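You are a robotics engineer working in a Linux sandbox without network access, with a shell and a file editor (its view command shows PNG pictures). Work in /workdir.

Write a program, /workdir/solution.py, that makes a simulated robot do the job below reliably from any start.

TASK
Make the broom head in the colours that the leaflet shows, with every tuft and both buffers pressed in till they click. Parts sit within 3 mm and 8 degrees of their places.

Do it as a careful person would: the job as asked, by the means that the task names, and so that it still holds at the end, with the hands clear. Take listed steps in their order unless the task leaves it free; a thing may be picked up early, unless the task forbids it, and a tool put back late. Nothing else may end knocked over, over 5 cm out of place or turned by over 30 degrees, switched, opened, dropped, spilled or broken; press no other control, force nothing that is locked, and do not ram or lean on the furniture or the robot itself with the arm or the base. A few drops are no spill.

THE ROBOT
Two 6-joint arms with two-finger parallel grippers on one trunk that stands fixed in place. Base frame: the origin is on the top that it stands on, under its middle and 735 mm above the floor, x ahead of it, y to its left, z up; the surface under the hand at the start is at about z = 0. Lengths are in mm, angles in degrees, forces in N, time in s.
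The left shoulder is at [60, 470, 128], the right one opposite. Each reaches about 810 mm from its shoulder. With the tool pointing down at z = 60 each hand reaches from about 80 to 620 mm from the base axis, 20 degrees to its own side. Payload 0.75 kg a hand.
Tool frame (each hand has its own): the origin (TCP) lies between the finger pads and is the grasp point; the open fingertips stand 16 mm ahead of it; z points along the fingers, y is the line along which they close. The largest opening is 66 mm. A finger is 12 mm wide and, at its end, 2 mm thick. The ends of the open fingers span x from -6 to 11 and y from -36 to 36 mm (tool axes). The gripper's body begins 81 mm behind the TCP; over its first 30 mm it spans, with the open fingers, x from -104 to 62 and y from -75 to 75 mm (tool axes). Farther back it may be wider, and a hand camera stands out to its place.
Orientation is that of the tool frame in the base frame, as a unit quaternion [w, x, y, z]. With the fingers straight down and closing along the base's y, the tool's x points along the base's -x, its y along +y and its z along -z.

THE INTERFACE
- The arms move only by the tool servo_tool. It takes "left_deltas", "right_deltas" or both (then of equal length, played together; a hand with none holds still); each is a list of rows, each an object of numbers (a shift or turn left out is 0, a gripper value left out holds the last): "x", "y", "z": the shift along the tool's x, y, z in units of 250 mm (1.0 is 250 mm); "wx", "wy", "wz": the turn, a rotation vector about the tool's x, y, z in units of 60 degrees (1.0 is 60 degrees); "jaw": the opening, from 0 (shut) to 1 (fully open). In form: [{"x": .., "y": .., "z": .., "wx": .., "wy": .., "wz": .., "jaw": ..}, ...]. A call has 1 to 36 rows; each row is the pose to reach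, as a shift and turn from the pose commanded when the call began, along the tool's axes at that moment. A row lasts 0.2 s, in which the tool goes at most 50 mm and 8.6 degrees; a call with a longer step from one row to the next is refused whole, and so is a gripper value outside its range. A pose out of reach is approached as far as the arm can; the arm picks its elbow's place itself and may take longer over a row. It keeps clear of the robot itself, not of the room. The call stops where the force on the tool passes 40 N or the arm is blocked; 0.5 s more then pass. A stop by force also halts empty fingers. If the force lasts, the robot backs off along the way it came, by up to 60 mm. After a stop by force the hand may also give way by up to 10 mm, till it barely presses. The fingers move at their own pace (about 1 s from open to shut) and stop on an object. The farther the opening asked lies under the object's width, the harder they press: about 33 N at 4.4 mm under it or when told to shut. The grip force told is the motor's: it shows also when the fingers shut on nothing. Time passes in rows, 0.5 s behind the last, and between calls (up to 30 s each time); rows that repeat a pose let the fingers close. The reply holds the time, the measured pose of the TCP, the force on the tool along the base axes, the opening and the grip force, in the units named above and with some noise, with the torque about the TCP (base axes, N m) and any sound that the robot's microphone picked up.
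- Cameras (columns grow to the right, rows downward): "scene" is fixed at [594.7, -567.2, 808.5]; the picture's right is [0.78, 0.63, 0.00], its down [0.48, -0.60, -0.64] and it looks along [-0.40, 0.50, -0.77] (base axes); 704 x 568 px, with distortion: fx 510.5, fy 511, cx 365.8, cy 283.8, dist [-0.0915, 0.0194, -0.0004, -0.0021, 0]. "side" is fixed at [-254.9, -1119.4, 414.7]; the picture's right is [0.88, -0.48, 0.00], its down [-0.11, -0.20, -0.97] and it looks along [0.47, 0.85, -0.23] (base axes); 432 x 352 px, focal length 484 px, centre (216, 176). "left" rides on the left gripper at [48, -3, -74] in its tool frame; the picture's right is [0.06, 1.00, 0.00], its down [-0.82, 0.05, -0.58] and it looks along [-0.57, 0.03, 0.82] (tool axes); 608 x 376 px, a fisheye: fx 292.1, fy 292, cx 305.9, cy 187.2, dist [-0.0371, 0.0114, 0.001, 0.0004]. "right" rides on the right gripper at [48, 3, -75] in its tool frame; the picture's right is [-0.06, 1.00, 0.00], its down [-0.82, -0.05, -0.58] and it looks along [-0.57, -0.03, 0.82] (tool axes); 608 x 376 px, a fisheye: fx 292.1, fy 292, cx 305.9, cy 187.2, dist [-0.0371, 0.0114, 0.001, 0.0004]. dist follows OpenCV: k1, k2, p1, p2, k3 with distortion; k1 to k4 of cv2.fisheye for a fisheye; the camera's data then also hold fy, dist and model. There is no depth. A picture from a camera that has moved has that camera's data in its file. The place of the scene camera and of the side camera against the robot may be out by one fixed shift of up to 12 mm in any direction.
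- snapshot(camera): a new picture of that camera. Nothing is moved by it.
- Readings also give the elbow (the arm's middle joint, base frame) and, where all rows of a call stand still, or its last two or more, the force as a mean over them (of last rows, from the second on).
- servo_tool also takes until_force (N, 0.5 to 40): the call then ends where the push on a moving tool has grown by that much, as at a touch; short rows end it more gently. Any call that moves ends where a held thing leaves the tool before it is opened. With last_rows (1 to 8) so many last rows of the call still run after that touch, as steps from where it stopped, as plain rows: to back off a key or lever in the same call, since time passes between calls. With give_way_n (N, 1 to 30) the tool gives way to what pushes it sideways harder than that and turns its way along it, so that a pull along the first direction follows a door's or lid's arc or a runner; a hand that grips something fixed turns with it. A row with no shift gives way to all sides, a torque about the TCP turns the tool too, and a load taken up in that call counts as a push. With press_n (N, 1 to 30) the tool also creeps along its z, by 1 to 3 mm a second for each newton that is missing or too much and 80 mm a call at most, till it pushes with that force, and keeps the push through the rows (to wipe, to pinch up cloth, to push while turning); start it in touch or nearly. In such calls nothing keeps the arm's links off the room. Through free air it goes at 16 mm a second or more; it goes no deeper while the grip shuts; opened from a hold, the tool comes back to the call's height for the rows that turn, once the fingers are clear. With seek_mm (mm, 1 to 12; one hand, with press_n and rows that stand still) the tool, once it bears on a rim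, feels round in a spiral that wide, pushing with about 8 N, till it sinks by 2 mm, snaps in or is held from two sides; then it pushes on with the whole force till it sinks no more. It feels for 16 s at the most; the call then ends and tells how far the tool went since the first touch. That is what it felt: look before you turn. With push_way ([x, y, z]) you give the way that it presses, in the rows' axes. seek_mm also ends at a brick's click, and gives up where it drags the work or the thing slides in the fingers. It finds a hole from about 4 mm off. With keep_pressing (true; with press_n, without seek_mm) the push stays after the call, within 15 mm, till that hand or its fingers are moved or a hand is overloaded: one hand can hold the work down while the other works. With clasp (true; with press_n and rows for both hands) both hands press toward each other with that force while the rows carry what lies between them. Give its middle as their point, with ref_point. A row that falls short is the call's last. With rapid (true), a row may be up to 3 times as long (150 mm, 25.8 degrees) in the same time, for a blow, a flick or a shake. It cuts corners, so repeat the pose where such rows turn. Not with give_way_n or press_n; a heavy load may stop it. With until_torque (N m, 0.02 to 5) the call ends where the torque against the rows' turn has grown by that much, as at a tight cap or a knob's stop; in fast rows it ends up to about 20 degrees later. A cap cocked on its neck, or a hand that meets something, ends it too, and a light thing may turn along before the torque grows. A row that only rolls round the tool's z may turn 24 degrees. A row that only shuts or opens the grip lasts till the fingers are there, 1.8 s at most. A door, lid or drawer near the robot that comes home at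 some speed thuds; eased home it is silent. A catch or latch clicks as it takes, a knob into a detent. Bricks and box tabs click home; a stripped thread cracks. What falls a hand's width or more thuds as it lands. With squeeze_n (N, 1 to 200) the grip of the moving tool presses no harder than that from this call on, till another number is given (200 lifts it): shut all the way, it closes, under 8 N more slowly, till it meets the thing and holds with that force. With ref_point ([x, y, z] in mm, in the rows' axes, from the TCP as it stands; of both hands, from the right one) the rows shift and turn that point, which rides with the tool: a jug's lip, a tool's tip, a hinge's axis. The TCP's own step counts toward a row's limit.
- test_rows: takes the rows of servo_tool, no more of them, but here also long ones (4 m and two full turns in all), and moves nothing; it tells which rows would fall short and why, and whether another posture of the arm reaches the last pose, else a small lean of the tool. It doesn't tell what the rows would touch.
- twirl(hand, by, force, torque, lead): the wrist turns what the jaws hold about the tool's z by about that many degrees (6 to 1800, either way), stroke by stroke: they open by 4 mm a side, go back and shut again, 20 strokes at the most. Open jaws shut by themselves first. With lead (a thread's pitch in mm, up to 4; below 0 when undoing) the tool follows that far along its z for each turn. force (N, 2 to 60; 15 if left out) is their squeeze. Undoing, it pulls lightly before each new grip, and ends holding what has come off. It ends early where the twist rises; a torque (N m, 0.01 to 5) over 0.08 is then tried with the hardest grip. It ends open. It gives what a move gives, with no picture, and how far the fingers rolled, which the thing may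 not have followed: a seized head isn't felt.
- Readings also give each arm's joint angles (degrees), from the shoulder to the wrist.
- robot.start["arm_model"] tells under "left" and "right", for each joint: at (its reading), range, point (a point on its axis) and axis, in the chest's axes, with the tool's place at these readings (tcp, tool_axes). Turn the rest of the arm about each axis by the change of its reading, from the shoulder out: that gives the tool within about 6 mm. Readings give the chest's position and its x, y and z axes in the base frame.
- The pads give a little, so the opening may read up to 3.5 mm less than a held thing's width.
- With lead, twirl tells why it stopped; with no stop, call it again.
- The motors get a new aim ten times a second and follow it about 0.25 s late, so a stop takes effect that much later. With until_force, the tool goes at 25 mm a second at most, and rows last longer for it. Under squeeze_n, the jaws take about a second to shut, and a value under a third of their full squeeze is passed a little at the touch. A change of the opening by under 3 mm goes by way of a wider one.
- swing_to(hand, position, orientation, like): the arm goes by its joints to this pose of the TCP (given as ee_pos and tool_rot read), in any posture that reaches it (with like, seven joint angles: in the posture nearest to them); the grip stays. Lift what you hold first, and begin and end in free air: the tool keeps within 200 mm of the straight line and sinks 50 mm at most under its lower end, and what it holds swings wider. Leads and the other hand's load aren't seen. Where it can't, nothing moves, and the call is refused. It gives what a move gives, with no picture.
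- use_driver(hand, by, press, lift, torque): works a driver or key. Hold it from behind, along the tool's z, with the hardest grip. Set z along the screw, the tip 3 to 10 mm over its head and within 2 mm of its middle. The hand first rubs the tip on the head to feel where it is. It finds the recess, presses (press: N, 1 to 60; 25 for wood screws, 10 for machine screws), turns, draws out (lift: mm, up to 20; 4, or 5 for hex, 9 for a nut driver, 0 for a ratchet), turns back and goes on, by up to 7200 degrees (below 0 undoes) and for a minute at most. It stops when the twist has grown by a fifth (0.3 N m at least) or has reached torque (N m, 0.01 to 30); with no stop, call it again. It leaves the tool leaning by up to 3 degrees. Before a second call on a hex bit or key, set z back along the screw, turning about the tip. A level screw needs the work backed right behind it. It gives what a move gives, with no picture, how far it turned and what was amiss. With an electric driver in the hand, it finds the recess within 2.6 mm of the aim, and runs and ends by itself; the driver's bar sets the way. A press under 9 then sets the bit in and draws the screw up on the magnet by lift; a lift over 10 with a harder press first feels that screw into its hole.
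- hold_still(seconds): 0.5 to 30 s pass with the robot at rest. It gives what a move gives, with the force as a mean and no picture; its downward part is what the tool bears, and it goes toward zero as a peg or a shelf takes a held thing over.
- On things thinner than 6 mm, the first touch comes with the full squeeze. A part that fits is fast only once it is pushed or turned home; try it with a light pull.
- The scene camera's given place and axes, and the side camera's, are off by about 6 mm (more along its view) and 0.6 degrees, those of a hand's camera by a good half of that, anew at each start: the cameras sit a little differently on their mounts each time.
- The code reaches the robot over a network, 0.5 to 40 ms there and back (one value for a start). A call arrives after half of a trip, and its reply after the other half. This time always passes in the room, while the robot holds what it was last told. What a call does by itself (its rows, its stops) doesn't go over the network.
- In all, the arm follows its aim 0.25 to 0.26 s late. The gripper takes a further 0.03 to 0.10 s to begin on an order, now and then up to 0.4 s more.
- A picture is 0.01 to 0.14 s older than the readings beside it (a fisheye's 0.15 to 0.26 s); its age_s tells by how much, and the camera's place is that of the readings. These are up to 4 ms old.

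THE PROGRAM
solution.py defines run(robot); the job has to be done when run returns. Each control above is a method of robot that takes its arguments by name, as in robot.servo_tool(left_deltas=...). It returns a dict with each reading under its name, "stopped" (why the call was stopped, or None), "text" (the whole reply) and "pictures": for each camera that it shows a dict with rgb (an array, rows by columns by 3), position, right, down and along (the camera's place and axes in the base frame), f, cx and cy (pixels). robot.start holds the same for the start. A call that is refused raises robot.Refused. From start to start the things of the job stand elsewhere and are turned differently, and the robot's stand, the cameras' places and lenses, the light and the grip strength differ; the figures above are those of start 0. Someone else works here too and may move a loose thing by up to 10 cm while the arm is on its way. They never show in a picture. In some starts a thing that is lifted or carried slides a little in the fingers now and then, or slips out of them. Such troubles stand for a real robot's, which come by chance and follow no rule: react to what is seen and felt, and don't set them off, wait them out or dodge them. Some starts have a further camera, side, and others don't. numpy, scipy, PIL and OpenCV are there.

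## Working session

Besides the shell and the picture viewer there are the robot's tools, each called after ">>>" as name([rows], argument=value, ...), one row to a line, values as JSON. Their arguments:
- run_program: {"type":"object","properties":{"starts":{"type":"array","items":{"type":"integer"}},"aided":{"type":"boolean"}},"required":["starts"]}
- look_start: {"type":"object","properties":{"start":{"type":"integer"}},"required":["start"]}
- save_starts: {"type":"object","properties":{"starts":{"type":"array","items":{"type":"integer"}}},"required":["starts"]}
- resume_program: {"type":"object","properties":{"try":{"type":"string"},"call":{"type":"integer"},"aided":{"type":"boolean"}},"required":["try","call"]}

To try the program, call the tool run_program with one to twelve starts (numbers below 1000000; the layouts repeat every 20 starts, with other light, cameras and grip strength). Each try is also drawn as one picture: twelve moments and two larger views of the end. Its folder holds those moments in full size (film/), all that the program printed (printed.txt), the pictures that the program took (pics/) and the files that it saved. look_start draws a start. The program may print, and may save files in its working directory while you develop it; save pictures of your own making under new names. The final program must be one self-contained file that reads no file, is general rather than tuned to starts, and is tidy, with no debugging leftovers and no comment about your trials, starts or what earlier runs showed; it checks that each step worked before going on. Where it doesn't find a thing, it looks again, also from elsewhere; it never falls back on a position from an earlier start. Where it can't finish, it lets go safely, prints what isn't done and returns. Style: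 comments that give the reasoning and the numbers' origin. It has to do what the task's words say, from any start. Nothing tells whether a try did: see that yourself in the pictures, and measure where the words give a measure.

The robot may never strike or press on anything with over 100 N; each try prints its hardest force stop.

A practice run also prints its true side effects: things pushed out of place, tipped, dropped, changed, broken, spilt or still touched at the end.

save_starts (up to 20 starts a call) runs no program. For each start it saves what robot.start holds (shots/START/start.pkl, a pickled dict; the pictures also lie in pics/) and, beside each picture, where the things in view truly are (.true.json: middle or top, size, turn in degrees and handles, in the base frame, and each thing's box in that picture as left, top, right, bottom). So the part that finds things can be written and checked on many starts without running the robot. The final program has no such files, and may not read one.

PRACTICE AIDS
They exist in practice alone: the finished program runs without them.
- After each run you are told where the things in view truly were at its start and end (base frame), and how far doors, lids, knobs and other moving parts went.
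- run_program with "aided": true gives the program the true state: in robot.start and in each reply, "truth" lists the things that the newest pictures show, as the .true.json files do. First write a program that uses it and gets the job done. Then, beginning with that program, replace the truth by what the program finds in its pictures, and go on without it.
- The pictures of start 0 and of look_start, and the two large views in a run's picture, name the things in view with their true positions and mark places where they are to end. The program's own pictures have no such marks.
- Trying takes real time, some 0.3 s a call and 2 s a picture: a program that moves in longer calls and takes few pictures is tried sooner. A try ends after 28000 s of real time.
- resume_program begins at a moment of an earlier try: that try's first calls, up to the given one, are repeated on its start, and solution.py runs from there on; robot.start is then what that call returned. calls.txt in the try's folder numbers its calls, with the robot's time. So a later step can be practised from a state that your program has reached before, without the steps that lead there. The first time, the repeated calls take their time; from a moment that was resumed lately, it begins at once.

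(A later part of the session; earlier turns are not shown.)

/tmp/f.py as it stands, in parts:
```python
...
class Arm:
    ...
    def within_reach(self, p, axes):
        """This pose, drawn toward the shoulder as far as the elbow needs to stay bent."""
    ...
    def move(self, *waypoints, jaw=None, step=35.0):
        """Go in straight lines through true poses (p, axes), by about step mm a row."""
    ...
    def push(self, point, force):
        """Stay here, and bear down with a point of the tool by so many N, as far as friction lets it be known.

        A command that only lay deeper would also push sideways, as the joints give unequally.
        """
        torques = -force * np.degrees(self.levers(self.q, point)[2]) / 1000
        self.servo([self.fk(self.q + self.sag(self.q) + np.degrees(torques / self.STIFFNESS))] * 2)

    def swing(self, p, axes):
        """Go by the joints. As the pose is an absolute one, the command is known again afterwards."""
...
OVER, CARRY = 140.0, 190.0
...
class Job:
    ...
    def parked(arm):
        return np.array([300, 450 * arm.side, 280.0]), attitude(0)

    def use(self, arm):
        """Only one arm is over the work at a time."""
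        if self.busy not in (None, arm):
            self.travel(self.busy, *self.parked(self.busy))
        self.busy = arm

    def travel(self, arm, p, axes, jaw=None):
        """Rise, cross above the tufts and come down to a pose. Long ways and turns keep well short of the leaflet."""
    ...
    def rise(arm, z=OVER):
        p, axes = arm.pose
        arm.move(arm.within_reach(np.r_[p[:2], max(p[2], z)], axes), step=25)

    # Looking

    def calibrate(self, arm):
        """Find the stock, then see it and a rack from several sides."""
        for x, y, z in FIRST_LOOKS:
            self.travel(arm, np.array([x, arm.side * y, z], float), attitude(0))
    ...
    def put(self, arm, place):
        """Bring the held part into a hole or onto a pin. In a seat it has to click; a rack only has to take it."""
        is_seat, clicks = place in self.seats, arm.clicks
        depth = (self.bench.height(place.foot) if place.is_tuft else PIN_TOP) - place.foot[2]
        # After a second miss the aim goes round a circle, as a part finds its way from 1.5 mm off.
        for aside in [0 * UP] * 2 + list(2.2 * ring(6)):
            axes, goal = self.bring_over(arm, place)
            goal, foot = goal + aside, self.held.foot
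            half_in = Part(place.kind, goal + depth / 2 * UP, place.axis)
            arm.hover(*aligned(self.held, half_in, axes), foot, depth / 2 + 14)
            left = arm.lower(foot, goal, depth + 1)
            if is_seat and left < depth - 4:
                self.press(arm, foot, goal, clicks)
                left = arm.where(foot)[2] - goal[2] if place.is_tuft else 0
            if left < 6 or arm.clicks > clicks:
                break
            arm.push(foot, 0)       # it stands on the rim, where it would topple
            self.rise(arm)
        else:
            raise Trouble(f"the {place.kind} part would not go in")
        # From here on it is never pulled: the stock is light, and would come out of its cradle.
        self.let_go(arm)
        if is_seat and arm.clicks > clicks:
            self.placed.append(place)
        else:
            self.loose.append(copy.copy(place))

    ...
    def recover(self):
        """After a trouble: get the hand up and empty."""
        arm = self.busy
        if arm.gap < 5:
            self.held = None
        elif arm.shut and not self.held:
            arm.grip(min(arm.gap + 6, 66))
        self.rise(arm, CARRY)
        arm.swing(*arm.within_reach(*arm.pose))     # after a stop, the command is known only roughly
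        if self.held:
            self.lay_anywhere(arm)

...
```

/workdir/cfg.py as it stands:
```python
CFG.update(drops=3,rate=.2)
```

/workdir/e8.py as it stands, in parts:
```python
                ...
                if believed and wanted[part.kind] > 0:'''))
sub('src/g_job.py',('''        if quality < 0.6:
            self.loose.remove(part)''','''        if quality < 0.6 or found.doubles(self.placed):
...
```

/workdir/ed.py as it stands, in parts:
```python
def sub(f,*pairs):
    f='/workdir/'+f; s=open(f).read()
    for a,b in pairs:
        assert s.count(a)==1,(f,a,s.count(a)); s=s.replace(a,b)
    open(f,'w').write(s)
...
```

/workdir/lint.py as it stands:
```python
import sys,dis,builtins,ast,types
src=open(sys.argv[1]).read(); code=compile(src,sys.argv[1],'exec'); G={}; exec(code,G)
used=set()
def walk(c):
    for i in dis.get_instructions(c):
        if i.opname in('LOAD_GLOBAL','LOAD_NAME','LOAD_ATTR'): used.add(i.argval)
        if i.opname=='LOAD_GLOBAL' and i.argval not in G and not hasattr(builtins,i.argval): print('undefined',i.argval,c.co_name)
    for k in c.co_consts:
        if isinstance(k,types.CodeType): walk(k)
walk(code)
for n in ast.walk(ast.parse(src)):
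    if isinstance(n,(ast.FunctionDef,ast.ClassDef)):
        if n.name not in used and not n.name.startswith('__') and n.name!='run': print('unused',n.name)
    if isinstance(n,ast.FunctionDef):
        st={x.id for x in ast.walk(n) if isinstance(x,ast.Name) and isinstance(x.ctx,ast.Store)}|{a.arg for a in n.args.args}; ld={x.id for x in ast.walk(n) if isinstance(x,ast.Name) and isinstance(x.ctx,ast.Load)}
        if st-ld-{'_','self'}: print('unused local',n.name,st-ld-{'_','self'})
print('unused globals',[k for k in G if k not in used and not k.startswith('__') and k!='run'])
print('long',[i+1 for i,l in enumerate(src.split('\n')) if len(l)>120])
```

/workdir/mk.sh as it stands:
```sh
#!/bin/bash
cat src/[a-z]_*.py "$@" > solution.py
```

```bash
cd /workdir && rm -rf src_v8 && cp -r src src_v8 && cat > e11.py <<'EOF'
from ed import sub
sub('src/g_job.py',
('''            self.travel(self.busy, *self.parked(self.busy))
''','''            self.travel(self.busy, *self.parked(self.busy))
            self.withdraw(self.busy)
'''),
('''        arm.move(arm.within_reach(np.r_[p[:2], max(p[2], z)], axes), step=25)
''','''        arm.move(arm.within_reach(np.r_[p[:2], max(p[2], z)], axes), step=25)

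    def withdraw(self, arm):
        """Rise into free air and command that pose outright: rows are relative, and one may have been cut short."""
        self.rise(arm, CARRY)
        arm.swing(*arm.within_reach(*arm.pose))
'''),
('''            arm.push(foot, 0)       # it stands on the rim, where it would topple
            self.rise(arm)
''','''            arm.push(foot, 0)       # it stands on the rim, where it would topple
            self.withdraw(arm)
'''),
('''        self.rise(arm, CARRY)
        arm.swing(*arm.within_reach(*arm.pose))     # after a stop, the command is known only roughly
''','''        self.withdraw(arm)
'''))
EOF
cat ed.py; python e11.py && diff -r src_v8 src; cat src/[a-z]_*.py > /tmp/f.py && python lint.py /tmp/f.py | tail -2; cat src/c_view.py
```

```text
def sub(f,*pairs):
    f='/workdir/'+f; s=open(f).read()
    for a,b in pairs:
        assert s.count(a)==1,(f,a,s.count(a)); s=s.replace(a,b)
    open(f,'w').write(s)
def between(f,a,b,new):
    f='/workdir/'+f; s=open(f).read(); i=s.index(a); j=s.index(b,i) if b else len(s); open(f,'w').write(s[:i]+new+s[j:])
diff -r src_v8/g_job.py src/g_job.py
32a33
>             self.withdraw(self.busy)
50a52,56
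>     def withdraw(self, arm):
>         """Rise into free air and command that pose outright: rows are relative, and one may have been cut short."""
>         self.rise(arm, CARRY)
>         arm.swing(*arm.within_reach(*arm.pose))
> 
275c281
<             self.rise(arm)
---
>             self.withdraw(arm)
337,338c343
<         self.rise(arm, CARRY)
<         arm.swing(*arm.within_reach(*arm.pose))     # after a stop, the command is known only roughly
---
>         self.withdraw(arm)
unused globals []
long []
class View:
    """A picture of a hand's fisheye camera, with the camera's true pose."""

    DEPTH_STEP = 3.0        # mm; a byte then reaches across the bench

    def __init__(self, arm, picture):
        self.arm, self.q, self.gap = arm, arm.q, arm.gap
        self.rgb = picture["rgb"]
        self.focal = np.array([picture["f"], picture["fy"]])
        self.middle = np.array([picture["cx"], picture["cy"]])
        self.dist = np.r_[picture["dist"][::-1], 1.0]
        p, axes = arm.read_pose
        given = np.array([picture["right"], picture["down"], picture["along"]]).T
        self.mount = axes.T @ (picture["position"] - p), axes.T @ Rotation.from_matrix(given).as_matrix()
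        self.named = []                     # (plate, which of its holes, their pixels)
        self.board_colour = self.evidence = None        # see Bench.interpret
        self.place(arm.error)

    def place(self, error):
        self.tool = p, axes = self.arm.true_pose(self.q, error)
        self.eye = p + axes @ (self.mount[0] + error[6:9])
        self.axes = axes @ turn(error[9:12]) @ self.mount[1]

    @cached_property
    def clear(self):
        """How far each pixel sees, in steps of DEPTH_STEP: 0 on the fingers and outside the lens's circle."""
        mask = np.zeros(self.rgb.shape[:2], np.uint8)
        cv2.circle(mask, self.middle.astype(int), int(1.04 * self.focal[0]), 255, -1)
        tip, root = (16, (-1, 10), (0, 2)), (-62, (-22, 33), (0, 36))       # of a finger: z, then spans in x and y
        corners = np.array([(x, y + self.gap / 2, z) for z, xs, ys in (tip, root) for x in xs for y in ys])
        share = np.linspace(0, 1, 6)[:, None, None, None]
        edges = (share * corners[:, None] + (1 - share) * corners).reshape(-1, 3)
        for side in (1, -1):
            pixels = self.project(self.tool[0] + (edges * [1, side, 1]) @ self.tool[1].T)
            cv2.fillConvexPoly(mask, cv2.convexHull(pixels.astype(np.int32)), 0)
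        return cv2.erode(mask, np.ones((7, 7)))

    def shows(self, points, pixels=None):
        """Whether nothing known hides these points; pixels, if given, are where to look at their depths."""
        reach = self.at(self.clear, self.project(points) if pixels is None else pixels)
        return reach * self.DEPTH_STEP > np.linalg.norm(points - self.eye, axis=-1)

    def project(self, points):
        x = (np.asarray(points, float) - self.eye) @ self.axes
        r = np.hypot(x[..., 0], x[..., 1]) + 1e-9
        angle = np.minimum(np.arctan2(r, x[..., 2]), 1.6)
        return self.middle + self.focal * x[..., :2] * (angle * np.polyval(self.dist, angle ** 2) / r)[..., None]

    def rays(self, pixels):
        x = (np.asarray(pixels, float) - self.middle) / self.focal
        bent = np.linalg.norm(x, axis=-1, keepdims=True) + 1e-9
        angle = bent
        for _ in range(6):
            angle = bent / np.polyval(self.dist, angle ** 2)
        return np.concatenate([x * np.sin(angle) / bent, np.cos(angle)], axis=-1) @ self.axes.T

    def on_plane(self, pixels, z):
        rays = self.rays(pixels)
        return self.eye + rays * (z - self.eye[2]) / rays[..., 2:]

    @lru_cache(16)
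    def tones(self, blur):
        """The logs of brightness and (weighted up) of two hues."""
        r, g, b = np.log(smooth(self.rgb, blur) + 15).transpose(2, 0, 1)
        return np.dstack([(r + g + b) / 3, 1.5 * (b - r), 1.5 * (g - r)])

    def sample(self, image, points):
        return self.at(image, self.project(points))

    @staticmethod
    def at(image, pixels):
        """The image at pixels of any shape; 0 outside it."""
        flat = pixels.reshape(-1, 2).astype(np.float32)
        padded = np.concatenate([flat, np.zeros((-len(flat) % 512, 2), np.float32)]).reshape(-1, 512, 2)
        out = cv2.remap(image, padded, None, cv2.INTER_LINEAR).reshape((-1,) + image.shape[2:])
        return out[:len(flat)].reshape(pixels.shape[:-1] + image.shape[2:]).astype(np.float32)


def smooth(image, blur):
    return cv2.GaussianBlur(image.astype(np.float32), (0, 0), blur)


def level_grid(xs, ys, z):
    x, y = np.meshgrid(xs, ys, indexing="ij")
    return np.stack([x, y, np.full(x.shape, float(z))], axis=-1)


def ring(n):
    angles = np.arange(n) * 2 * np.pi / n
    return np.c_[np.cos(angles), np.sin(angles), np.zeros(n)]


def fit_rim(view, image, centre, radius, span=3.0):
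    """Fit a level circle that is dark inside. Gives its centre, its radius and the share of its rim seen."""
    spokes, radii = ring(32), np.arange(radius - span, radius + span + 0.01, 0.2)
    basis, centre = np.c_[spokes[:, :2], np.ones(32)], np.array(centre, float)
    for _ in range(3):
        profiles = view.sample(image, centre + spokes[:, None] * radii[:, None])
        found = radii[ndimage.gaussian_filter1d(profiles, 1.5, axis=1, order=1).argmax(axis=1)]
        weight = np.ones(32)
        for _ in range(5):
            fit = np.linalg.lstsq(basis * weight[:, None], found * weight, rcond=None)[0]
            weight = 1 / np.hypot(1, (found - basis @ fit) / 0.4)
        centre[:2] += fit[:2]
    return centre, fit[2], np.mean(np.abs(found - basis @ fit) < 0.6)


def find_holes(view, z=30.0):
    """Pixels of the middles of all holes in full view: dark discs of a hole's size in a lighter surface.

    They are sought in a plan of the bench, a pixel to the mm, at a height between the stock's and the racks'.
    """
    red = smooth(view.rgb[..., 0], 0.6)       # both woods are lightest in red
    grid = level_grid(np.arange(120.0, 500), np.arange(-500.0, 500), z)
    flat = np.log(view.sample(red, grid) + 8)
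    r = np.hypot(*np.mgrid[-12:13, -12:13])
    inside = cv2.filter2D(flat, -1, ((r < 5) / np.sum(r < 5)).astype(np.float32))
    around = cv2.erode(smooth(flat, 1), ((r > 9.5) & (r < 11)).astype(np.uint8))
    score = around - inside
    pixels = []
    for i, j in np.argwhere((score == ndimage.maximum_filter(score, 15)) & (score > 0.2)):
        centre, radius, seen = fit_rim(view, red, grid[i, j], HOLE_R)
        if seen > 0.8 and abs(radius - HOLE_R) < 1.4:
            pixels.append(view.project(centre))
    return np.array(pixels).reshape(-1, 2)


class Plate:
    """The stock or a rack: a level pattern of holes at (x, y, z, yaw)."""

    def __init__(self, pattern, place):
        self.pattern, self.place = pattern, np.array(place, float)

    def at(self, local):
        """Base frame of points given in the plate's own frame."""
        return self.place[:3] + np.asarray(local, float) @ rz(self.place[3]).T

    def local(self, points):
        return (points - self.place[:3]) @ rz(self.place[3])

    @property
    def holes(self):
        return self.at(np.c_[self.pattern, np.zeros(len(self.pattern))])


def match_pattern(points, pattern, yaws, near=None, within=0.0):
    """The (x, y, yaw) that lays most of the pattern on the points, and the pairs (point, hole) that it makes."""
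    best = 0.0, None, None
    for yaw in yaws:
        turned = pattern @ rz(yaw)[:2, :2].T
        shifts = (points[:, None] - turned).reshape(-1, 2)
        if near is not None:
            shifts = shifts[np.linalg.norm(shifts - near, axis=1) < within]
        if len(shifts):
            apart = np.linalg.norm(points[None, :, None] - turned - shifts[:, None, None], axis=3)
            scores = np.exp(-(apart.min(axis=1) / 7) ** 2).sum(axis=1)
            k = scores.argmax()
            if scores[k] > best[0]:
                best = scores[k], (*shifts[k], yaw), apart[k]
    if best[1] is None:
        return None, np.zeros((0, 2), int)
    return best[1], np.argwhere((best[2] < 11) & (best[2] == best[2].min(axis=0)))


class Calibration:
    """Fits the arms' errors and the plates' places to all the holes that the hand cameras have seen.

    The readings are some degrees off, but nearly all of that is a fixed zero in each joint and the
    camera's seat on its mount, and pictures of the known hole patterns from several sides fix those.
    """

    # What each term of Arm.error is expected to be, after the robot's description.
    SPREAD = np.array([2.0] * 6 + [3.0] * 3 + [0.35] * 3 + [0.3, 0.3] + [2.0, 3.0, 4.0])
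    SHARP = 0.4     # pixels to which the middle of a hole is found

    def __init__(self, arms):
        self.arms, self.views, self.stock, self.racks = arms, [], None, []

    @property
    def plates(self):
        return [self.stock] + self.racks

    def add(self, view, refit=True):
        """Name the holes in a view and use them. Gives the number of the stock's holes among them.

        An arm's first view may be 60 mm and 10 degrees out; later ones are within half a hole's pitch.
        """
        left = find_holes(view)
        known = any(v.arm is view.arm for v in self.views)
        if self.stock is None:
            place, pairs = match_pattern(view.on_plane(left, STOCK_Z)[:, :2], STOCK_HOLES, range(-30, 31, 2))
            if len(set(pairs[:, 1] % 7)) < 7 or len(pairs) < 11:    # short of that, it might be a column off
                return 0
            self.stock = Plate(STOCK_HOLES, (*place[:2], STOCK_Z, place[2]))
        for plate in self.plates:
            points = view.on_plane(left, plate.place[2])[:, :2]
            yaws = plate.place[3] + (np.arange(-4, 5, 2) if known else np.arange(-10, 11, 2))
            _, pairs = match_pattern(points, plate.pattern, yaws, plate.place[:2], 18 if known else 60)
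            if not known and plate is self.stock and (len(set(pairs[:, 1] % 7)) < 7 or len(pairs) < 11):
                return 0
            if len(pairs) >= 2 and (known or plate is self.stock):
                view.named.append((plate, pairs[:, 1], left[pairs[:, 0]]))
                left = np.delete(left, pairs[:, 0], axis=0)
        if known and len(self.racks) < 2:
            points = view.on_plane(left, RACK_Z)[:, :2]
            place, pairs = match_pattern(points, RACK_HOLES, self.stock.place[3] + np.arange(-4, 5, 2))
            if len(pairs) >= 6 and all(np.linalg.norm(r.place[:2] - place[:2]) > 150 for r in self.plates):
                self.racks.append(Plate(RACK_HOLES, (*place[:2], RACK_Z, place[2])))
                view.named.append((self.racks[-1], pairs[:, 1], left[pairs[:, 0]]))
        if view.named:
            self.views.append(view)
            if refit:
                self.fit()
        return sum(len(which) for plate, which, _ in view.named if plate is self.stock)

    def fit(self):
        def misfit(values):
            for arm, error in zip(self.arms, values[:34].reshape(2, -1)):
                arm.error = error
            for plate, place in zip(self.plates, values[34:].reshape(-1, 3)):
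                plate.place[[0, 1, 3]] = place      # heights are reckoned from the plates
            holes = {plate: plate.holes for plate in self.plates}
            out = []
            for view in self.views:
                view.place(view.arm.error)
                seen = view.project(np.concatenate([holes[plate][which] for plate, which, _ in view.named]))
                miss = (seen - np.concatenate([pixels for _, _, pixels in view.named])).ravel() / self.SHARP
                out.append(miss / (1 + miss ** 2) ** 0.3)       # a wrongly named hole counts for little
            out += [arm.error / self.SPREAD for arm in self.arms]
            return np.concatenate(out)

        start = np.concatenate([arm.error for arm in self.arms] + [plate.place[[0, 1, 3]] for plate in self.plates])
        misfit(least_squares(misfit, start, x_scale="jac", max_nfev=15, ftol=1e-4).x)
```

```bash
cd /workdir && : > cfg.py && ./mk.sh && python -c "import solution" && grep -n -i -E "cfg|dbg|truth|pickle|open\(|start [0-9]|trial|run [0-9]|TODO|debug" solution.py; wc solution.py; cp solution.py final_v9.py; rm -rf src_v9; cp -r src src_v9
```

```text
768:        trials = np.tile(v, (169, 1))
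769:        trials[:, moved] += square(1, 1 / 6)[:, :2] * possible[moved]
770:        v = trials[score(trials, 2.0).argmax()]
 1825 12323 94884 solution.py
```

>>> run_program(starts=[75,76,77,78,79,80,81,82,83,84,85,86], aided=false)

```text
start 75: the program ran to its end; ended at 1360 s after 1008 calls; force stops 0; side effects: none; picture: runs/031_start75/film.png
truly, at the start (base frame, mm): cream tuft middle [353.0, 372.0, 52.0], turned -119.0 degrees; cream tuft middle [279.0, 409.0, 52.0], turned -140.0 degrees; cream tuft middle [364.0, -46.0, 52.0], turned -149.0 degrees; cream tuft middle [411.0, 71.0, 52.0], turned -64.0 degrees; cream tuft middle [349.0, 84.0, 52.0], turned -32.0 degrees; cream tuft middle [411.0, 351.0, 52.0], turned 159.0 degrees; golden tuft middle [385.0, -346.0, 52.0], turned -101.0 degrees; golden tuft middle [296.0, -57.0, 52.0], turned -168.0 degrees; golden tuft middle [433.0, -190.0, 52.0], turned 146.0 degrees; golden tuft middle [411.0, -256.0, 52.0], turned -29.0 degrees; dark brown tuft middle [224.0, 235.0, 52.0], turned 110.0 degrees; dark brown tuft middle [433.0, -118.0, 52.0], turned -152.0 degrees; dark brown tuft middle [259.0, -339.0, 52.0], turned 74.0 degrees; dark brown tuft middle [262.0, 343.0, 52.0], turned 88.0 degrees; rubber buffer middle [318.0, 9.0, 20.0], turned 138.0 degrees; rubber buffer middle [237.0, -219.0, 20.0], turned -135.0 degrees
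truly, at the end (base frame, mm): cream tuft middle [188.0, 55.0, 62.0], turned -58.0 degrees; cream tuft middle [230.0, 55.0, 62.0], turned 40.0 degrees; cream tuft middle [188.0, -25.0, 62.0], turned -165.0 degrees; cream tuft middle [230.0, 15.0, 62.0], turned -105.0 degrees; cream tuft middle [230.0, -25.0, 62.0], turned -93.0 degrees; cream tuft middle [188.0, 15.0, 62.0], turned 76.0 degrees; golden tuft middle [230.0, -65.0, 62.0], turned -86.0 degrees; golden tuft middle [230.0, 95.0, 62.0], turned 145.0 degrees; golden tuft middle [188.0, -65.0, 62.0], turned 114.0 degrees; golden tuft middle [188.0, 95.0, 62.0], turned -14.0 degrees; dark brown tuft middle [188.0, 135.0, 62.0], turned 18.0 degrees; dark brown tuft middle [189.0, -105.0, 62.0], turned -107.0 degrees; dark brown tuft middle [231.0, -105.0, 62.0], turned 57.0 degrees; dark brown tuft middle [230.0, 135.0, 62.0], turned -32.0 degrees; rubber buffer middle [209.0, 178.0, 30.0], turned -148.0 degrees; rubber buffer middle [210.0, -148.0, 30.0], turned -165.0 degrees
Trying again: the left arm was stopped in row 9 (left hand): the held thing left the tool; the commanded pose is now the measured one
Done: all tufts and both buffers clicked home.

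start 76: the program ran to its end; ended at 1057 s after 771 calls; force stops 0; side effects: none; picture: runs/031_start76/film.png
truly, at the start (base frame, mm): cream tuft middle [404.0, 281.0, 52.0], turned 103.0 degrees; cream tuft middle [387.0, 78.0, 52.0], turned 121.0 degrees; cream tuft middle [373.0, -376.0, 52.0], turned -75.0 degrees; cream tuft middle [369.0, 10.0, 52.0], turned -127.0 degrees; cream tuft middle [249.0, 398.0, 52.0], turned -146.0 degrees; cream tuft middle [352.0, 371.0, 52.0], turned 86.0 degrees; golden tuft middle [422.0, -312.0, 52.0], turned -2.0 degrees; golden tuft middle [417.0, -245.0, 52.0], turned -41.0 degrees; golden tuft middle [418.0, -137.0, 52.0], turned -73.0 degrees; golden tuft middle [335.0, -87.0, 52.0], turned 90.0 degrees; dark brown tuft middle [415.0, 328.0, 52.0], turned -148.0 degrees; dark brown tuft middle [319.0, -431.0, 10.0], turned 168.0 degrees; dark brown tuft middle [248.0, -204.0, 52.0], turned 23.0 degrees; dark brown tuft middle [437.0, 128.0, 52.0], turned 24.0 degrees; rubber buffer middle [252.0, 327.0, 20.0], turned 53.0 degrees; rubber buffer middle [243.0, 250.0, 20.0], turned 129.0 degrees
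truly, at the end (base frame, mm): cream tuft middle [188.0, -25.0, 62.0], turned -167.0 degrees; cream tuft middle [230.0, 15.0, 62.0], turned 74.0 degrees; cream tuft middle [230.0, -25.0, 62.0], turned 75.0 degrees; cream tuft middle [188.0, 15.0, 62.0], turned -157.0 degrees; cream tuft middle [230.0, 55.0, 62.0], turned 32.0 degrees; cream tuft middle [188.0, 55.0, 62.0], turned 56.0 degrees; golden tuft middle [230.0, -65.0, 62.0], turned 13.0 degrees; golden tuft middle [188.0, 95.0, 62.0], turned -27.0 degrees; golden tuft middle [188.0, -65.0, 62.0], turned -45.0 degrees; golden tuft middle [230.0, 95.0, 62.0], turned 90.0 degrees; dark brown tuft middle [230.0, 135.0, 62.0], turned 92.0 degrees; dark brown tuft middle [188.0, -105.0, 62.0], turned -33.0 degrees; dark brown tuft middle [230.0, -105.0, 62.0], turned 8.0 degrees; dark brown tuft middle [188.0, 135.0, 62.0], turned 54.0 degrees; rubber buffer middle [209.0, 178.0, 30.0], turned -87.0 degrees; rubber buffer middle [209.0, -148.0, 30.0], turned 159.0 degrees
Done: all tufts and both buffers clicked home.

start 77: the program ran to its end; ended at 1149 s after 852 calls; force stops 0; side effects: none; picture: runs/031_start77/film.png
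truly, at the start (base frame, mm): cream tuft middle [412.0, -139.0, 52.0], turned 32.0 degrees; cream tuft middle [369.0, 402.0, 27.0], turned -168.0 degrees; cream tuft middle [433.0, -52.0, 52.0], turned -178.0 degrees; cream tuft middle [250.0, 280.0, 52.0], turned -117.0 degrees; cream tuft middle [435.0, 312.0, 52.0], turned 66.0 degrees; cream tuft middle [293.0, 356.0, 52.0], turned -177.0 degrees; golden tuft middle [360.0, -49.0, 52.0], turned 97.0 degrees; golden tuft middle [361.0, 66.0, 52.0], turned -117.0 degrees; golden tuft middle [441.0, -297.0, 52.0], turned 152.0 degrees; golden tuft middle [430.0, 52.0, 52.0], turned -44.0 degrees; dark brown tuft middle [412.0, 217.0, 52.0], turned 13.0 degrees; dark brown tuft middle [250.0, -241.0, 52.0], turned 122.0 degrees; dark brown tuft middle [413.0, -186.0, 52.0], turned -159.0 degrees; dark brown tuft middle [418.0, 151.0, 52.0], turned 146.0 degrees; rubber buffer middle [318.0, -124.0, 20.0], turned -161.0 degrees; rubber buffer middle [252.0, -296.0, 20.0], turned -96.0 degrees
truly, at the end (base frame, mm): cream tuft middle [230.0, -74.0, 62.0], turned -59.0 degrees; cream tuft middle [188.0, -34.0, 62.0], turned 89.0 degrees; cream tuft middle [230.0, -34.0, 62.0], turned -149.0 degrees; cream tuft middle [188.0, -74.0, 62.0], turned 137.0 degrees; cream tuft middle [188.0, 6.0, 62.0], turned 50.0 degrees; cream tuft middle [230.0, 6.0, 62.0], turned 151.0 degrees; golden tuft middle [188.0, -114.0, 62.0], turned 80.0 degrees; golden tuft middle [230.0, 46.0, 62.0], turned -163.0 degrees; golden tuft middle [230.0, -114.0, 62.0], turned 167.0 degrees; golden tuft middle [188.0, 46.0, 62.0], turned -60.0 degrees; dark brown tuft middle [230.0, 86.0, 62.0], turned -3.0 degrees; dark brown tuft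 middle [230.0, -154.0, 62.0], turned 107.0 degrees; dark brown tuft middle [188.0, -154.0, 62.0], turned -68.0 degrees; dark brown tuft middle [188.0, 86.0, 62.0], turned 150.0 degrees; rubber buffer middle [209.0, 129.0, 30.0], turned 168.0 degrees; rubber buffer middle [209.0, -197.0, 30.0], turned -127.0 degrees
Done: all tufts and both buffers clicked home.

start 78: the program ran to its end; ended at 896 s after 689 calls; force stops 0; side effects: none; picture: runs/031_start78/film.png
truly, at the start (base frame, mm): cream tuft middle [208.0, 173.0, 52.0], turned -41.0 degrees; cream tuft middle [368.0, 341.0, 52.0], turned 130.0 degrees; cream tuft middle [228.0, -294.0, 52.0], turned 103.0 degrees; cream tuft middle [237.0, 236.0, 52.0], turned 4.0 degrees; cream tuft middle [420.0, 188.0, 52.0], turned -73.0 degrees; cream tuft middle [412.0, 3.0, 52.0], turned -65.0 degrees; golden tuft middle [405.0, -89.0, 52.0], turned 22.0 degrees; golden tuft middle [408.0, 81.0, 52.0], turned -142.0 degrees; golden tuft middle [317.0, -394.0, 52.0], turned 2.0 degrees; golden tuft middle [436.0, -222.0, 52.0], turned 135.0 degrees; dark brown tuft middle [423.0, 267.0, 52.0], turned 85.0 degrees; dark brown tuft middle [339.0, -32.0, 52.0], turned 76.0 degrees; dark brown tuft middle [393.0, -273.0, 52.0], turned 57.0 degrees; dark brown tuft middle [401.0, 128.0, 52.0], turned -23.0 degrees; rubber buffer middle [351.0, 32.0, 20.0], turned 63.0 degrees; rubber buffer middle [279.0, 44.0, 20.0], turned 89.0 degrees
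truly, at the end (base frame, mm): cream tuft middle [189.0, -75.0, 62.0], turned 50.0 degrees; cream tuft middle [230.0, 6.0, 62.0], turned -5.0 degrees; cream tuft middle [231.0, -74.0, 62.0], turned -123.0 degrees; cream tuft middle [188.0, 5.0, 62.0], turned 110.0 degrees; cream tuft middle [230.0, -34.0, 62.0], turned -88.0 degrees; cream tuft middle [188.0, -35.0, 62.0], turned -95.0 degrees; golden tuft middle [189.0, -115.0, 62.0], turned 66.0 degrees; golden tuft middle [188.0, 45.0, 62.0], turned -157.0 degrees; golden tuft middle [231.0, -114.0, 62.0], turned 137.0 degrees; golden tuft middle [230.0, 46.0, 62.0], turned 150.0 degrees; dark brown tuft middle [230.0, 86.0, 62.0], turned -21.0 degrees; dark brown tuft middle [189.0, -155.0, 62.0], turned 59.0 degrees; dark brown tuft middle [231.0, -154.0, 62.0], turned 71.0 degrees; dark brown tuft middle [188.0, 85.0, 62.0], turned -22.0 degrees; rubber buffer middle [210.0, -198.0, 30.0], turned 77.0 degrees; rubber buffer middle [209.0, 128.0, 30.0], turned 177.0 degrees
Done: all tufts and both buffers clicked home.

start 79: the program ran to its end; ended at 1178 s after 879 calls; force stops 0; side effects: none; picture: runs/031_start79/film.png
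truly, at the start (base frame, mm): cream tuft middle [391.0, 396.0, 52.0], turned -22.0 degrees; cream tuft middle [245.0, 349.0, 52.0], turned 91.0 degrees; cream tuft middle [455.0, -244.0, 52.0], turned 125.0 degrees; cream tuft middle [386.0, 456.0, 52.0], turned 121.0 degrees; cream tuft middle [288.0, 441.0, 52.0], turned -82.0 degrees; cream tuft middle [241.0, 276.0, 52.0], turned -3.0 degrees; golden tuft middle [289.0, -304.0, 52.0], turned 61.0 degrees; golden tuft middle [302.0, 5.0, 52.0], turned -92.0 degrees; golden tuft middle [354.0, -7.0, 52.0], turned 25.0 degrees; golden tuft middle [434.0, 127.0, 52.0], turned 38.0 degrees; dark brown tuft middle [401.0, 299.0, 52.0], turned 85.0 degrees; dark brown tuft middle [415.0, -292.0, 52.0], turned -61.0 degrees; dark brown tuft middle [244.0, -217.0, 52.0], turned 146.0 degrees; dark brown tuft middle [454.0, 396.0, 52.0], turned -97.0 degrees; rubber buffer middle [431.0, 54.0, 20.0], turned 177.0 degrees; rubber buffer middle [420.0, -102.0, 20.0], turned 75.0 degrees
truly, at the end (base frame, mm): cream tuft middle [230.0, 25.0, 62.0], turned -173.0 degrees; cream tuft middle [188.0, 65.0, 62.0], turned 14.0 degrees; cream tuft middle [188.0, 25.0, 62.0], turned 64.0 degrees; cream tuft middle [230.0, 105.0, 62.0], turned 60.0 degrees; cream tuft middle [188.0, 105.0, 62.0], turned -144.0 degrees; cream tuft middle [230.0, 65.0, 62.0], turned -111.0 degrees; golden tuft middle [231.0, -15.0, 62.0], turned 60.0 degrees; golden tuft middle [189.0, -15.0, 62.0], turned -138.0 degrees; golden tuft middle [230.0, 145.0, 62.0], turned -51.0 degrees; golden tuft middle [188.0, 145.0, 62.0], turned 54.0 degrees; dark brown tuft middle [188.0, 185.0, 62.0], turned 23.0 degrees; dark brown tuft middle [231.0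, -55.0, 62.0], turned -47.0 degrees; dark brown tuft middle [189.0, -55.0, 62.0], turned 89.0 degrees; dark brown tuft middle [230.0, 185.0, 62.0], turned 142.0 degrees; rubber buffer middle [209.0, 228.0, 30.0], turned 176.0 degrees; rubber buffer middle [210.0, -98.0, 30.0], turned 81.0 degrees
Trying again: the left arm was stopped in row 9 (left hand): the held thing left the tool; the commanded pose is now the measured one
Done: all tufts and both buffers clicked home.

start 80: the program ran to its end; ended at 883 s after 679 calls; force stops 0; side effects: none; picture: runs/031_start80/film.png
truly, at the start (base frame, mm): cream tuft middle [442.0, 222.0, 52.0], turned -105.0 degrees; cream tuft middle [431.0, 50.0, 52.0], turned -146.0 degrees; cream tuft middle [492.0, -181.0, 52.0], turned 169.0 degrees; cream tuft middle [389.0, 356.0, 52.0], turned -37.0 degrees; cream tuft middle [277.0, 340.0, 52.0], turned -142.0 degrees; cream tuft middle [489.0, 203.0, 52.0], turned -110.0 degrees; golden tuft middle [475.0, -134.0, 52.0], turned 113.0 degrees; golden tuft middle [426.0, -136.0, 52.0], turned 140.0 degrees; golden tuft middle [291.0, -349.0, 52.0], turned -60.0 degrees; golden tuft middle [508.0, -299.0, 52.0], turned -86.0 degrees; dark brown tuft middle [419.0, 3.0, 52.0], turned 23.0 degrees; dark brown tuft middle [422.0, -411.0, 52.0], turned 90.0 degrees; dark brown tuft middle [336.0, -424.0, 52.0], turned -122.0 degrees; dark brown tuft middle [322.0, 185.0, 52.0], turned -77.0 degrees; rubber buffer middle [288.0, 245.0, 20.0], turned -88.0 degrees; rubber buffer middle [316.0, -281.0, 20.0], turned 147.0 degrees
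truly, at the end (base frame, mm): cream tuft middle [238.0, -75.0, 62.0], turned -180.0 degrees; cream tuft middle [238.0, -35.0, 62.0], turned -162.0 degrees; cream tuft middle [280.0, -75.0, 62.0], turned 168.0 degrees; cream tuft middle [280.0, 5.0, 62.0], turned -159.0 degrees; cream tuft middle [238.0, 5.0, 62.0], turned -172.0 degrees; cream tuft middle [280.0, -35.0, 62.0], turned 174.0 degrees; golden tuft middle [238.0, 45.0, 62.0], turned 158.0 degrees; golden tuft middle [238.0, -115.0, 62.0], turned 170.0 degrees; golden tuft middle [280.0, -115.0, 62.0], turned -60.0 degrees; golden tuft middle [280.0, 45.0, 62.0], turned -10.0 degrees; dark brown tuft middle [238.0, -155.0, 62.0], turned 7.0 degrees; dark brown tuft middle [238.0, 85.0, 62.0], turned -149.0 degrees; dark brown tuft middle [280.0, -155.0, 62.0], turned 14.0 degrees; dark brown tuft middle [280.0, 85.0, 62.0], turned -122.0 degrees; rubber buffer middle [259.0, 128.0, 30.0], turned -75.0 degrees; rubber buffer middle [259.0, -198.0, 30.0], turned -109.0 degrees
Done: all tufts and both buffers clicked home.

start 81: the program ran to its end; ended at 1271 s after 917 calls; force stops 0; side effects: none; picture: runs/031_start81/film.png
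truly, at the start (base frame, mm): cream tuft middle [458.0, 313.0, 52.0], turned -128.0 degrees; cream tuft middle [315.0, 377.0, 40.0], turned 142.0 degrees; cream tuft middle [458.0, -361.0, 52.0], turned -156.0 degrees; cream tuft middle [460.0, 185.0, 52.0], turned -76.0 degrees; cream tuft middle [349.0, 62.0, 52.0], turned -77.0 degrees; cream tuft middle [294.0, 173.0, 52.0], turned -118.0 degrees; golden tuft middle [333.0, -135.0, 52.0], turned 41.0 degrees; golden tuft middle [360.0, -399.0, 52.0], turned 33.0 degrees; golden tuft middle [279.0, -382.0, 52.0], turned -132.0 degrees; golden tuft middle [465.0, -254.0, 52.0], turned 70.0 degrees; dark brown tuft middle [307.0, 238.0, 52.0], turned 71.0 degrees; dark brown tuft middle [327.0, -196.0, 52.0], turned 62.0 degrees; dark brown tuft middle [465.0, -121.0, 52.0], turned 85.0 degrees; dark brown tuft middle [468.0, 258.0, 52.0], turned 156.0 degrees; rubber buffer middle [374.0, -25.0, 20.0], turned 46.0 degrees; rubber buffer middle [289.0, -270.0, 20.0], turned -107.0 degrees
truly, at the end (base frame, mm): cream tuft middle [238.0, 5.0, 62.0], turned -67.0 degrees; cream tuft middle [280.0, 5.0, 62.0], turned 141.0 degrees; cream tuft middle [280.0, -75.0, 62.0], turned -114.0 degrees; cream tuft middle [280.0, -35.0, 62.0], turned -153.0 degrees; cream tuft middle [238.0, -35.0, 62.0], turned -108.0 degrees; cream tuft middle [238.0, -75.0, 62.0], turned -57.0 degrees; golden tuft middle [280.0, 45.0, 62.0], turned -73.0 degrees; golden tuft middle [239.0, -115.0, 62.0], turned 63.0 degrees; golden tuft middle [238.0, 45.0, 62.0], turned -133.0 degrees; golden tuft middle [281.0, -115.0, 62.0], turned 175.0 degrees; dark brown tuft middle [238.0, 85.0, 62.0], turned -20.0 degrees; dark brown tuft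 middle [281.0, -155.0, 62.0], turned 153.0 degrees; dark brown tuft middle [239.0, -155.0, 62.0], turned 130.0 degrees; dark brown tuft middle [280.0, 85.0, 62.0], turned 110.0 degrees; rubber buffer middle [259.0, 128.0, 30.0], turned -121.0 degrees; rubber buffer middle [260.0, -198.0, 30.0], turned -125.0 degrees
Trying again: the right arm was stopped in row 9 (right hand): the held thing left the tool; the commanded pose is now the measured one
Trying again: the fingers did not close on the buffer part
Done: all tufts and both buffers clicked home.

start 82: the program ran to its end; ended at 1122 s after 825 calls; force stops 0; side effects: none; picture: runs/031_start82/film.png
truly, at the start (base frame, mm): cream tuft middle [315.0, 30.0, 52.0], turned -79.0 degrees; cream tuft middle [290.0, 110.0, 52.0], turned 170.0 degrees; cream tuft middle [408.0, -75.0, 52.0], turned 79.0 degrees; cream tuft middle [435.0, 35.0, 52.0], turned 156.0 degrees; cream tuft middle [454.0, 342.0, 52.0], turned 130.0 degrees; cream tuft middle [321.0, 452.0, 25.0], turned 166.0 degrees; golden tuft middle [416.0, -357.0, 52.0], turned -175.0 degrees; golden tuft middle [273.0, -348.0, 52.0], turned -45.0 degrees; golden tuft middle [506.0, -305.0, 10.0], turned -104.0 degrees; golden tuft middle [375.0, 78.0, 52.0], turned 131.0 degrees; dark brown tuft middle [430.0, 267.0, 52.0], turned 114.0 degrees; dark brown tuft middle [346.0, -71.0, 52.0], turned 156.0 degrees; dark brown tuft middle [411.0, -278.0, 52.0], turned 69.0 degrees; dark brown tuft middle [225.0, 237.0, 52.0], turned 134.0 degrees; rubber buffer middle [428.0, -199.0, 20.0], turned -149.0 degrees; rubber buffer middle [437.0, 94.0, 20.0], turned 83.0 degrees
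truly, at the end (base frame, mm): cream tuft middle [231.0, 15.0, 62.0], turned -111.0 degrees; cream tuft middle [188.0, 55.0, 62.0], turned -101.0 degrees; cream tuft middle [231.0, -25.0, 62.0], turned -176.0 degrees; cream tuft middle [189.0, -25.0, 62.0], turned -145.0 degrees; cream tuft middle [230.0, 55.0, 62.0], turned 69.0 degrees; cream tuft middle [189.0, 15.0, 62.0], turned -25.0 degrees; golden tuft middle [231.0, -65.0, 62.0], turned -146.0 degrees; golden tuft middle [188.0, 95.0, 62.0], turned -46.0 degrees; golden tuft middle [189.0, -65.0, 62.0], turned -163.0 degrees; golden tuft middle [230.0, 95.0, 62.0], turned 83.0 degrees; dark brown tuft middle [230.0, 135.0, 62.0], turned 83.0 degrees; dark brown tuft middle [189.0, -105.0, 62.0], turned 139.0 degrees; dark brown tuft middle [231.0, -105.0, 62.0], turned 174.0 degrees; dark brown tuft middle [188.0, 135.0, 62.0], turned 43.0 degrees; rubber buffer middle [210.0, -148.0, 30.0], turned -153.0 degrees; rubber buffer middle [209.0, 178.0, 30.0], turned 87.0 degrees
Trying again: the fingers did not close on the buffer part
Done: all tufts and both buffers clicked home.

start 83: the program ran to its end; ended at 1020 s after 756 calls; force stops 0; side effects: none; picture: runs/031_start83/film.png
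truly, at the start (base frame, mm): cream tuft middle [487.0, 211.0, 52.0], turned -67.0 degrees; cream tuft middle [484.0, 343.0, 52.0], turned -44.0 degrees; cream tuft middle [327.0, -199.0, 52.0], turned 157.0 degrees; cream tuft middle [471.0, 126.0, 52.0], turned -56.0 degrees; cream tuft middle [448.0, 414.0, 52.0], turned 27.0 degrees; cream tuft middle [309.0, 393.0, 52.0], turned -132.0 degrees; golden tuft middle [302.0, -382.0, 10.0], turned -2.0 degrees; golden tuft middle [416.0, -11.0, 52.0], turned 68.0 degrees; golden tuft middle [354.0, 34.0, 52.0], turned 53.0 degrees; golden tuft middle [475.0, -173.0, 52.0], turned 92.0 degrees; dark brown tuft middle [272.0, 268.0, 52.0], turned -97.0 degrees; dark brown tuft middle [415.0, 80.0, 52.0], turned -34.0 degrees; dark brown tuft middle [489.0, -104.0, 52.0], turned -31.0 degrees; dark brown tuft middle [259.0, 400.0, 52.0], turned -53.0 degrees; rubber buffer middle [414.0, 154.0, 20.0], turned -115.0 degrees; rubber buffer middle [273.0, -189.0, 20.0], turned -20.0 degrees
truly, at the end (base frame, mm): cream tuft middle [280.0, 65.0, 62.0], turned -158.0 degrees; cream tuft middle [281.0, 25.0, 62.0], turned -179.0 degrees; cream tuft middle [239.0, 25.0, 62.0], turned 158.0 degrees; cream tuft middle [238.0, 65.0, 62.0], turned -101.0 degrees; cream tuft middle [280.0, 105.0, 62.0], turned -94.0 degrees; cream tuft middle [238.0, 105.0, 62.0], turned -118.0 degrees; golden tuft middle [239.0, -15.0, 62.0], turned 149.0 degrees; golden tuft middle [280.0, 145.0, 62.0], turned 36.0 degrees; golden tuft middle [238.0, 145.0, 62.0], turned 37.0 degrees; golden tuft middle [281.0, -15.0, 62.0], turned 153.0 degrees; dark brown tuft middle [239.0, -55.0, 62.0], turned 157.0 degrees; dark brown tuft middle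 [238.0, 185.0, 62.0], turned -80.0 degrees; dark brown tuft middle [281.0, -55.0, 62.0], turned 44.0 degrees; dark brown tuft middle [280.0, 185.0, 62.0], turned 157.0 degrees; rubber buffer middle [259.0, 228.0, 30.0], turned -131.0 degrees; rubber buffer middle [260.0, -98.0, 30.0], turned -53.0 degrees
Done: all tufts and both buffers clicked home.

start 84: the program ran to its end; ended at 821 s after 650 calls; force stops 0; side effects: none; picture: runs/031_start84/film.png
truly, at the start (base frame, mm): cream tuft middle [381.0, -48.0, 52.0], turned -169.0 degrees; cream tuft middle [240.0, 211.0, 52.0], turned -54.0 degrees; cream tuft middle [421.0, 83.0, 52.0], turned 175.0 degrees; cream tuft middle [245.0, 151.0, 52.0], turned -162.0 degrees; cream tuft middle [320.0, 304.0, 52.0], turned -134.0 degrees; cream tuft middle [347.0, -101.0, 52.0], turned 178.0 degrees; golden tuft middle [411.0, -305.0, 52.0], turned 75.0 degrees; golden tuft middle [405.0, -253.0, 52.0], turned 108.0 degrees; golden tuft middle [422.0, -372.0, 52.0], turned -89.0 degrees; golden tuft middle [423.0, -165.0, 52.0], turned 92.0 degrees; dark brown tuft middle [394.0, -120.0, 52.0], turned -95.0 degrees; dark brown tuft middle [314.0, -463.0, 52.0], turned 100.0 degrees; dark brown tuft middle [365.0, -172.0, 52.0], turned -16.0 degrees; dark brown tuft middle [428.0, 215.0, 52.0], turned -132.0 degrees; rubber buffer middle [378.0, 297.0, 20.0], turned -9.0 degrees; rubber buffer middle [238.0, -326.0, 20.0], turned 39.0 degrees
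truly, at the end (base frame, mm): cream tuft middle [230.0, -85.0, 62.0], turned -139.0 degrees; cream tuft middle [188.0, -45.0, 62.0], turned 37.0 degrees; cream tuft middle [230.0, -125.0, 62.0], turned 175.0 degrees; cream tuft middle [188.0, -85.0, 62.0], turned -148.0 degrees; cream tuft middle [230.0, -45.0, 62.0], turned 133.0 degrees; cream tuft middle [188.0, -125.0, 62.0], turned -138.0 degrees; golden tuft middle [230.0, -5.0, 62.0], turned 90.0 degrees; golden tuft middle [188.0, -165.0, 62.0], turned 123.0 degrees; golden tuft middle [230.0, -165.0, 62.0], turned -59.0 degrees; golden tuft middle [188.0, -5.0, 62.0], turned 92.0 degrees; dark brown tuft middle [188.0, 35.0, 62.0], turned -81.0 degrees; dark brown tuft middle [231.0, -205.0, 62.0], turned -110.0 degrees; dark brown tuft middle [189.0, -205.0, 62.0], turned -61.0 degrees; dark brown tuft middle [230.0, 35.0, 62.0], turned 137.0 degrees; rubber buffer middle [209.0, 78.0, 30.0], turned -130.0 degrees; rubber buffer middle [210.0, -248.0, 30.0], turned 8.0 degrees
Done: all tufts and both buffers clicked home.

start 85: the program ran to its end; ended at 867 s after 674 calls; force stops 0; side effects: none; picture: runs/031_start85/film.png
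truly, at the start (base frame, mm): cream tuft middle [443.0, -7.0, 52.0], turned -91.0 degrees; cream tuft middle [367.0, 428.0, 52.0], turned -38.0 degrees; cream tuft middle [487.0, 161.0, 52.0], turned 18.0 degrees; cream tuft middle [272.0, 387.0, 52.0], turned 135.0 degrees; cream tuft middle [339.0, 65.0, 52.0], turned -139.0 degrees; cream tuft middle [316.0, 472.0, 40.0], turned 95.0 degrees; golden tuft middle [477.0, -76.0, 52.0], turned -22.0 degrees; golden tuft middle [375.0, 1.0, 52.0], turned 37.0 degrees; golden tuft middle [281.0, -215.0, 52.0], turned 69.0 degrees; golden tuft middle [439.0, -314.0, 52.0], turned 46.0 degrees; dark brown tuft middle [313.0, 308.0, 52.0], turned -2.0 degrees; dark brown tuft middle [449.0, -188.0, 52.0], turned 36.0 degrees; dark brown tuft middle [268.0, -304.0, 52.0], turned -114.0 degrees; dark brown tuft middle [456.0, 224.0, 52.0], turned -31.0 degrees; rubber buffer middle [269.0, 275.0, 20.0], turned -86.0 degrees; rubber buffer middle [457.0, 41.0, 20.0], turned 89.0 degrees
truly, at the end (base frame, mm): cream tuft middle [280.0, 65.0, 62.0], turned -61.0 degrees; cream tuft middle [238.0, 105.0, 62.0], turned -83.0 degrees; cream tuft middle [238.0, 25.0, 62.0], turned 78.0 degrees; cream tuft middle [280.0, 25.0, 62.0], turned 120.0 degrees; cream tuft middle [238.0, 65.0, 62.0], turned 130.0 degrees; cream tuft middle [280.0, 105.0, 62.0], turned 51.0 degrees; golden tuft middle [238.0, 145.0, 62.0], turned 53.0 degrees; golden tuft middle [280.0, 145.0, 62.0], turned -38.0 degrees; golden tuft middle [238.0, -15.0, 62.0], turned 114.0 degrees; golden tuft middle [280.0, -15.0, 62.0], turned 152.0 degrees; dark brown tuft middle [280.0, 185.0, 62.0], turned -110.0 degrees; dark brown tuft middle [238.0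, -55.0, 62.0], turned 18.0 degrees; dark brown tuft middle [280.0, -55.0, 62.0], turned -9.0 degrees; dark brown tuft middle [238.0, 185.0, 62.0], turned -76.0 degrees; rubber buffer middle [259.0, 228.0, 30.0], turned -72.0 degrees; rubber buffer middle [259.0, -98.0, 30.0], turned 135.0 degrees
Done: all tufts and both buffers clicked home.

start 86: the program ran to its end; ended at 862 s after 657 calls; force stops 0; side effects: none; picture: runs/031_start86/film.png
truly, at the start (base frame, mm): cream tuft middle [501.0, 360.0, 52.0], turned -165.0 degrees; cream tuft middle [297.0, 440.0, 52.0], turned -179.0 degrees; cream tuft middle [488.0, -1.0, 52.0], turned -24.0 degrees; cream tuft middle [490.0, 143.0, 52.0], turned -170.0 degrees; cream tuft middle [429.0, 168.0, 52.0], turned -134.0 degrees; cream tuft middle [267.0, 338.0, 52.0], turned 137.0 degrees; golden tuft middle [365.0, -288.0, 52.0], turned -31.0 degrees; golden tuft middle [402.0, -35.0, 52.0], turned -85.0 degrees; golden tuft middle [317.0, -331.0, 52.0], turned -137.0 degrees; golden tuft middle [300.0, -227.0, 52.0], turned 3.0 degrees; dark brown tuft middle [480.0, 291.0, 52.0], turned 105.0 degrees; dark brown tuft middle [429.0, -320.0, 52.0], turned -162.0 degrees; dark brown tuft middle [374.0, 15.0, 52.0], turned -129.0 degrees; dark brown tuft middle [459.0, 236.0, 52.0], turned -175.0 degrees; rubber buffer middle [260.0, -180.0, 20.0], turned -102.0 degrees; rubber buffer middle [336.0, 92.0, 20.0], turned 163.0 degrees
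truly, at the end (base frame, mm): cream tuft middle [238.0, 105.0, 62.0], turned -122.0 degrees; cream tuft middle [280.0, 105.0, 62.0], turned 151.0 degrees; cream tuft middle [238.0, 65.0, 62.0], turned -71.0 degrees; cream tuft middle [280.0, 65.0, 62.0], turned 99.0 degrees; cream tuft middle [238.0, 25.0, 62.0], turned -121.0 degrees; cream tuft middle [280.0, 25.0, 62.0], turned 1.0 degrees; golden tuft middle [238.0, -15.0, 62.0], turned 29.0 degrees; golden tuft middle [280.0, 145.0, 62.0], turned -161.0 degrees; golden tuft middle [280.0, -15.0, 62.0], turned -123.0 degrees; golden tuft middle [238.0, 145.0, 62.0], turned 94.0 degrees; dark brown tuft middle [280.0, 185.0, 62.0], turned 90.0 degrees; dark brown tuft middle [280.0, -55.0, 62.0], turned -133.0 degrees; dark brown tuft middle [238.0, -55.0, 62.0], turned -99.0 degrees; dark brown tuft middle [238.0, 185.0, 62.0], turned 139.0 degrees; rubber buffer middle [259.0, -98.0, 30.0], turned -14.0 degrees; rubber buffer middle [260.0, 228.0, 30.0], turned -124.0 degrees
Done: all tufts and both buffers clicked home.
```

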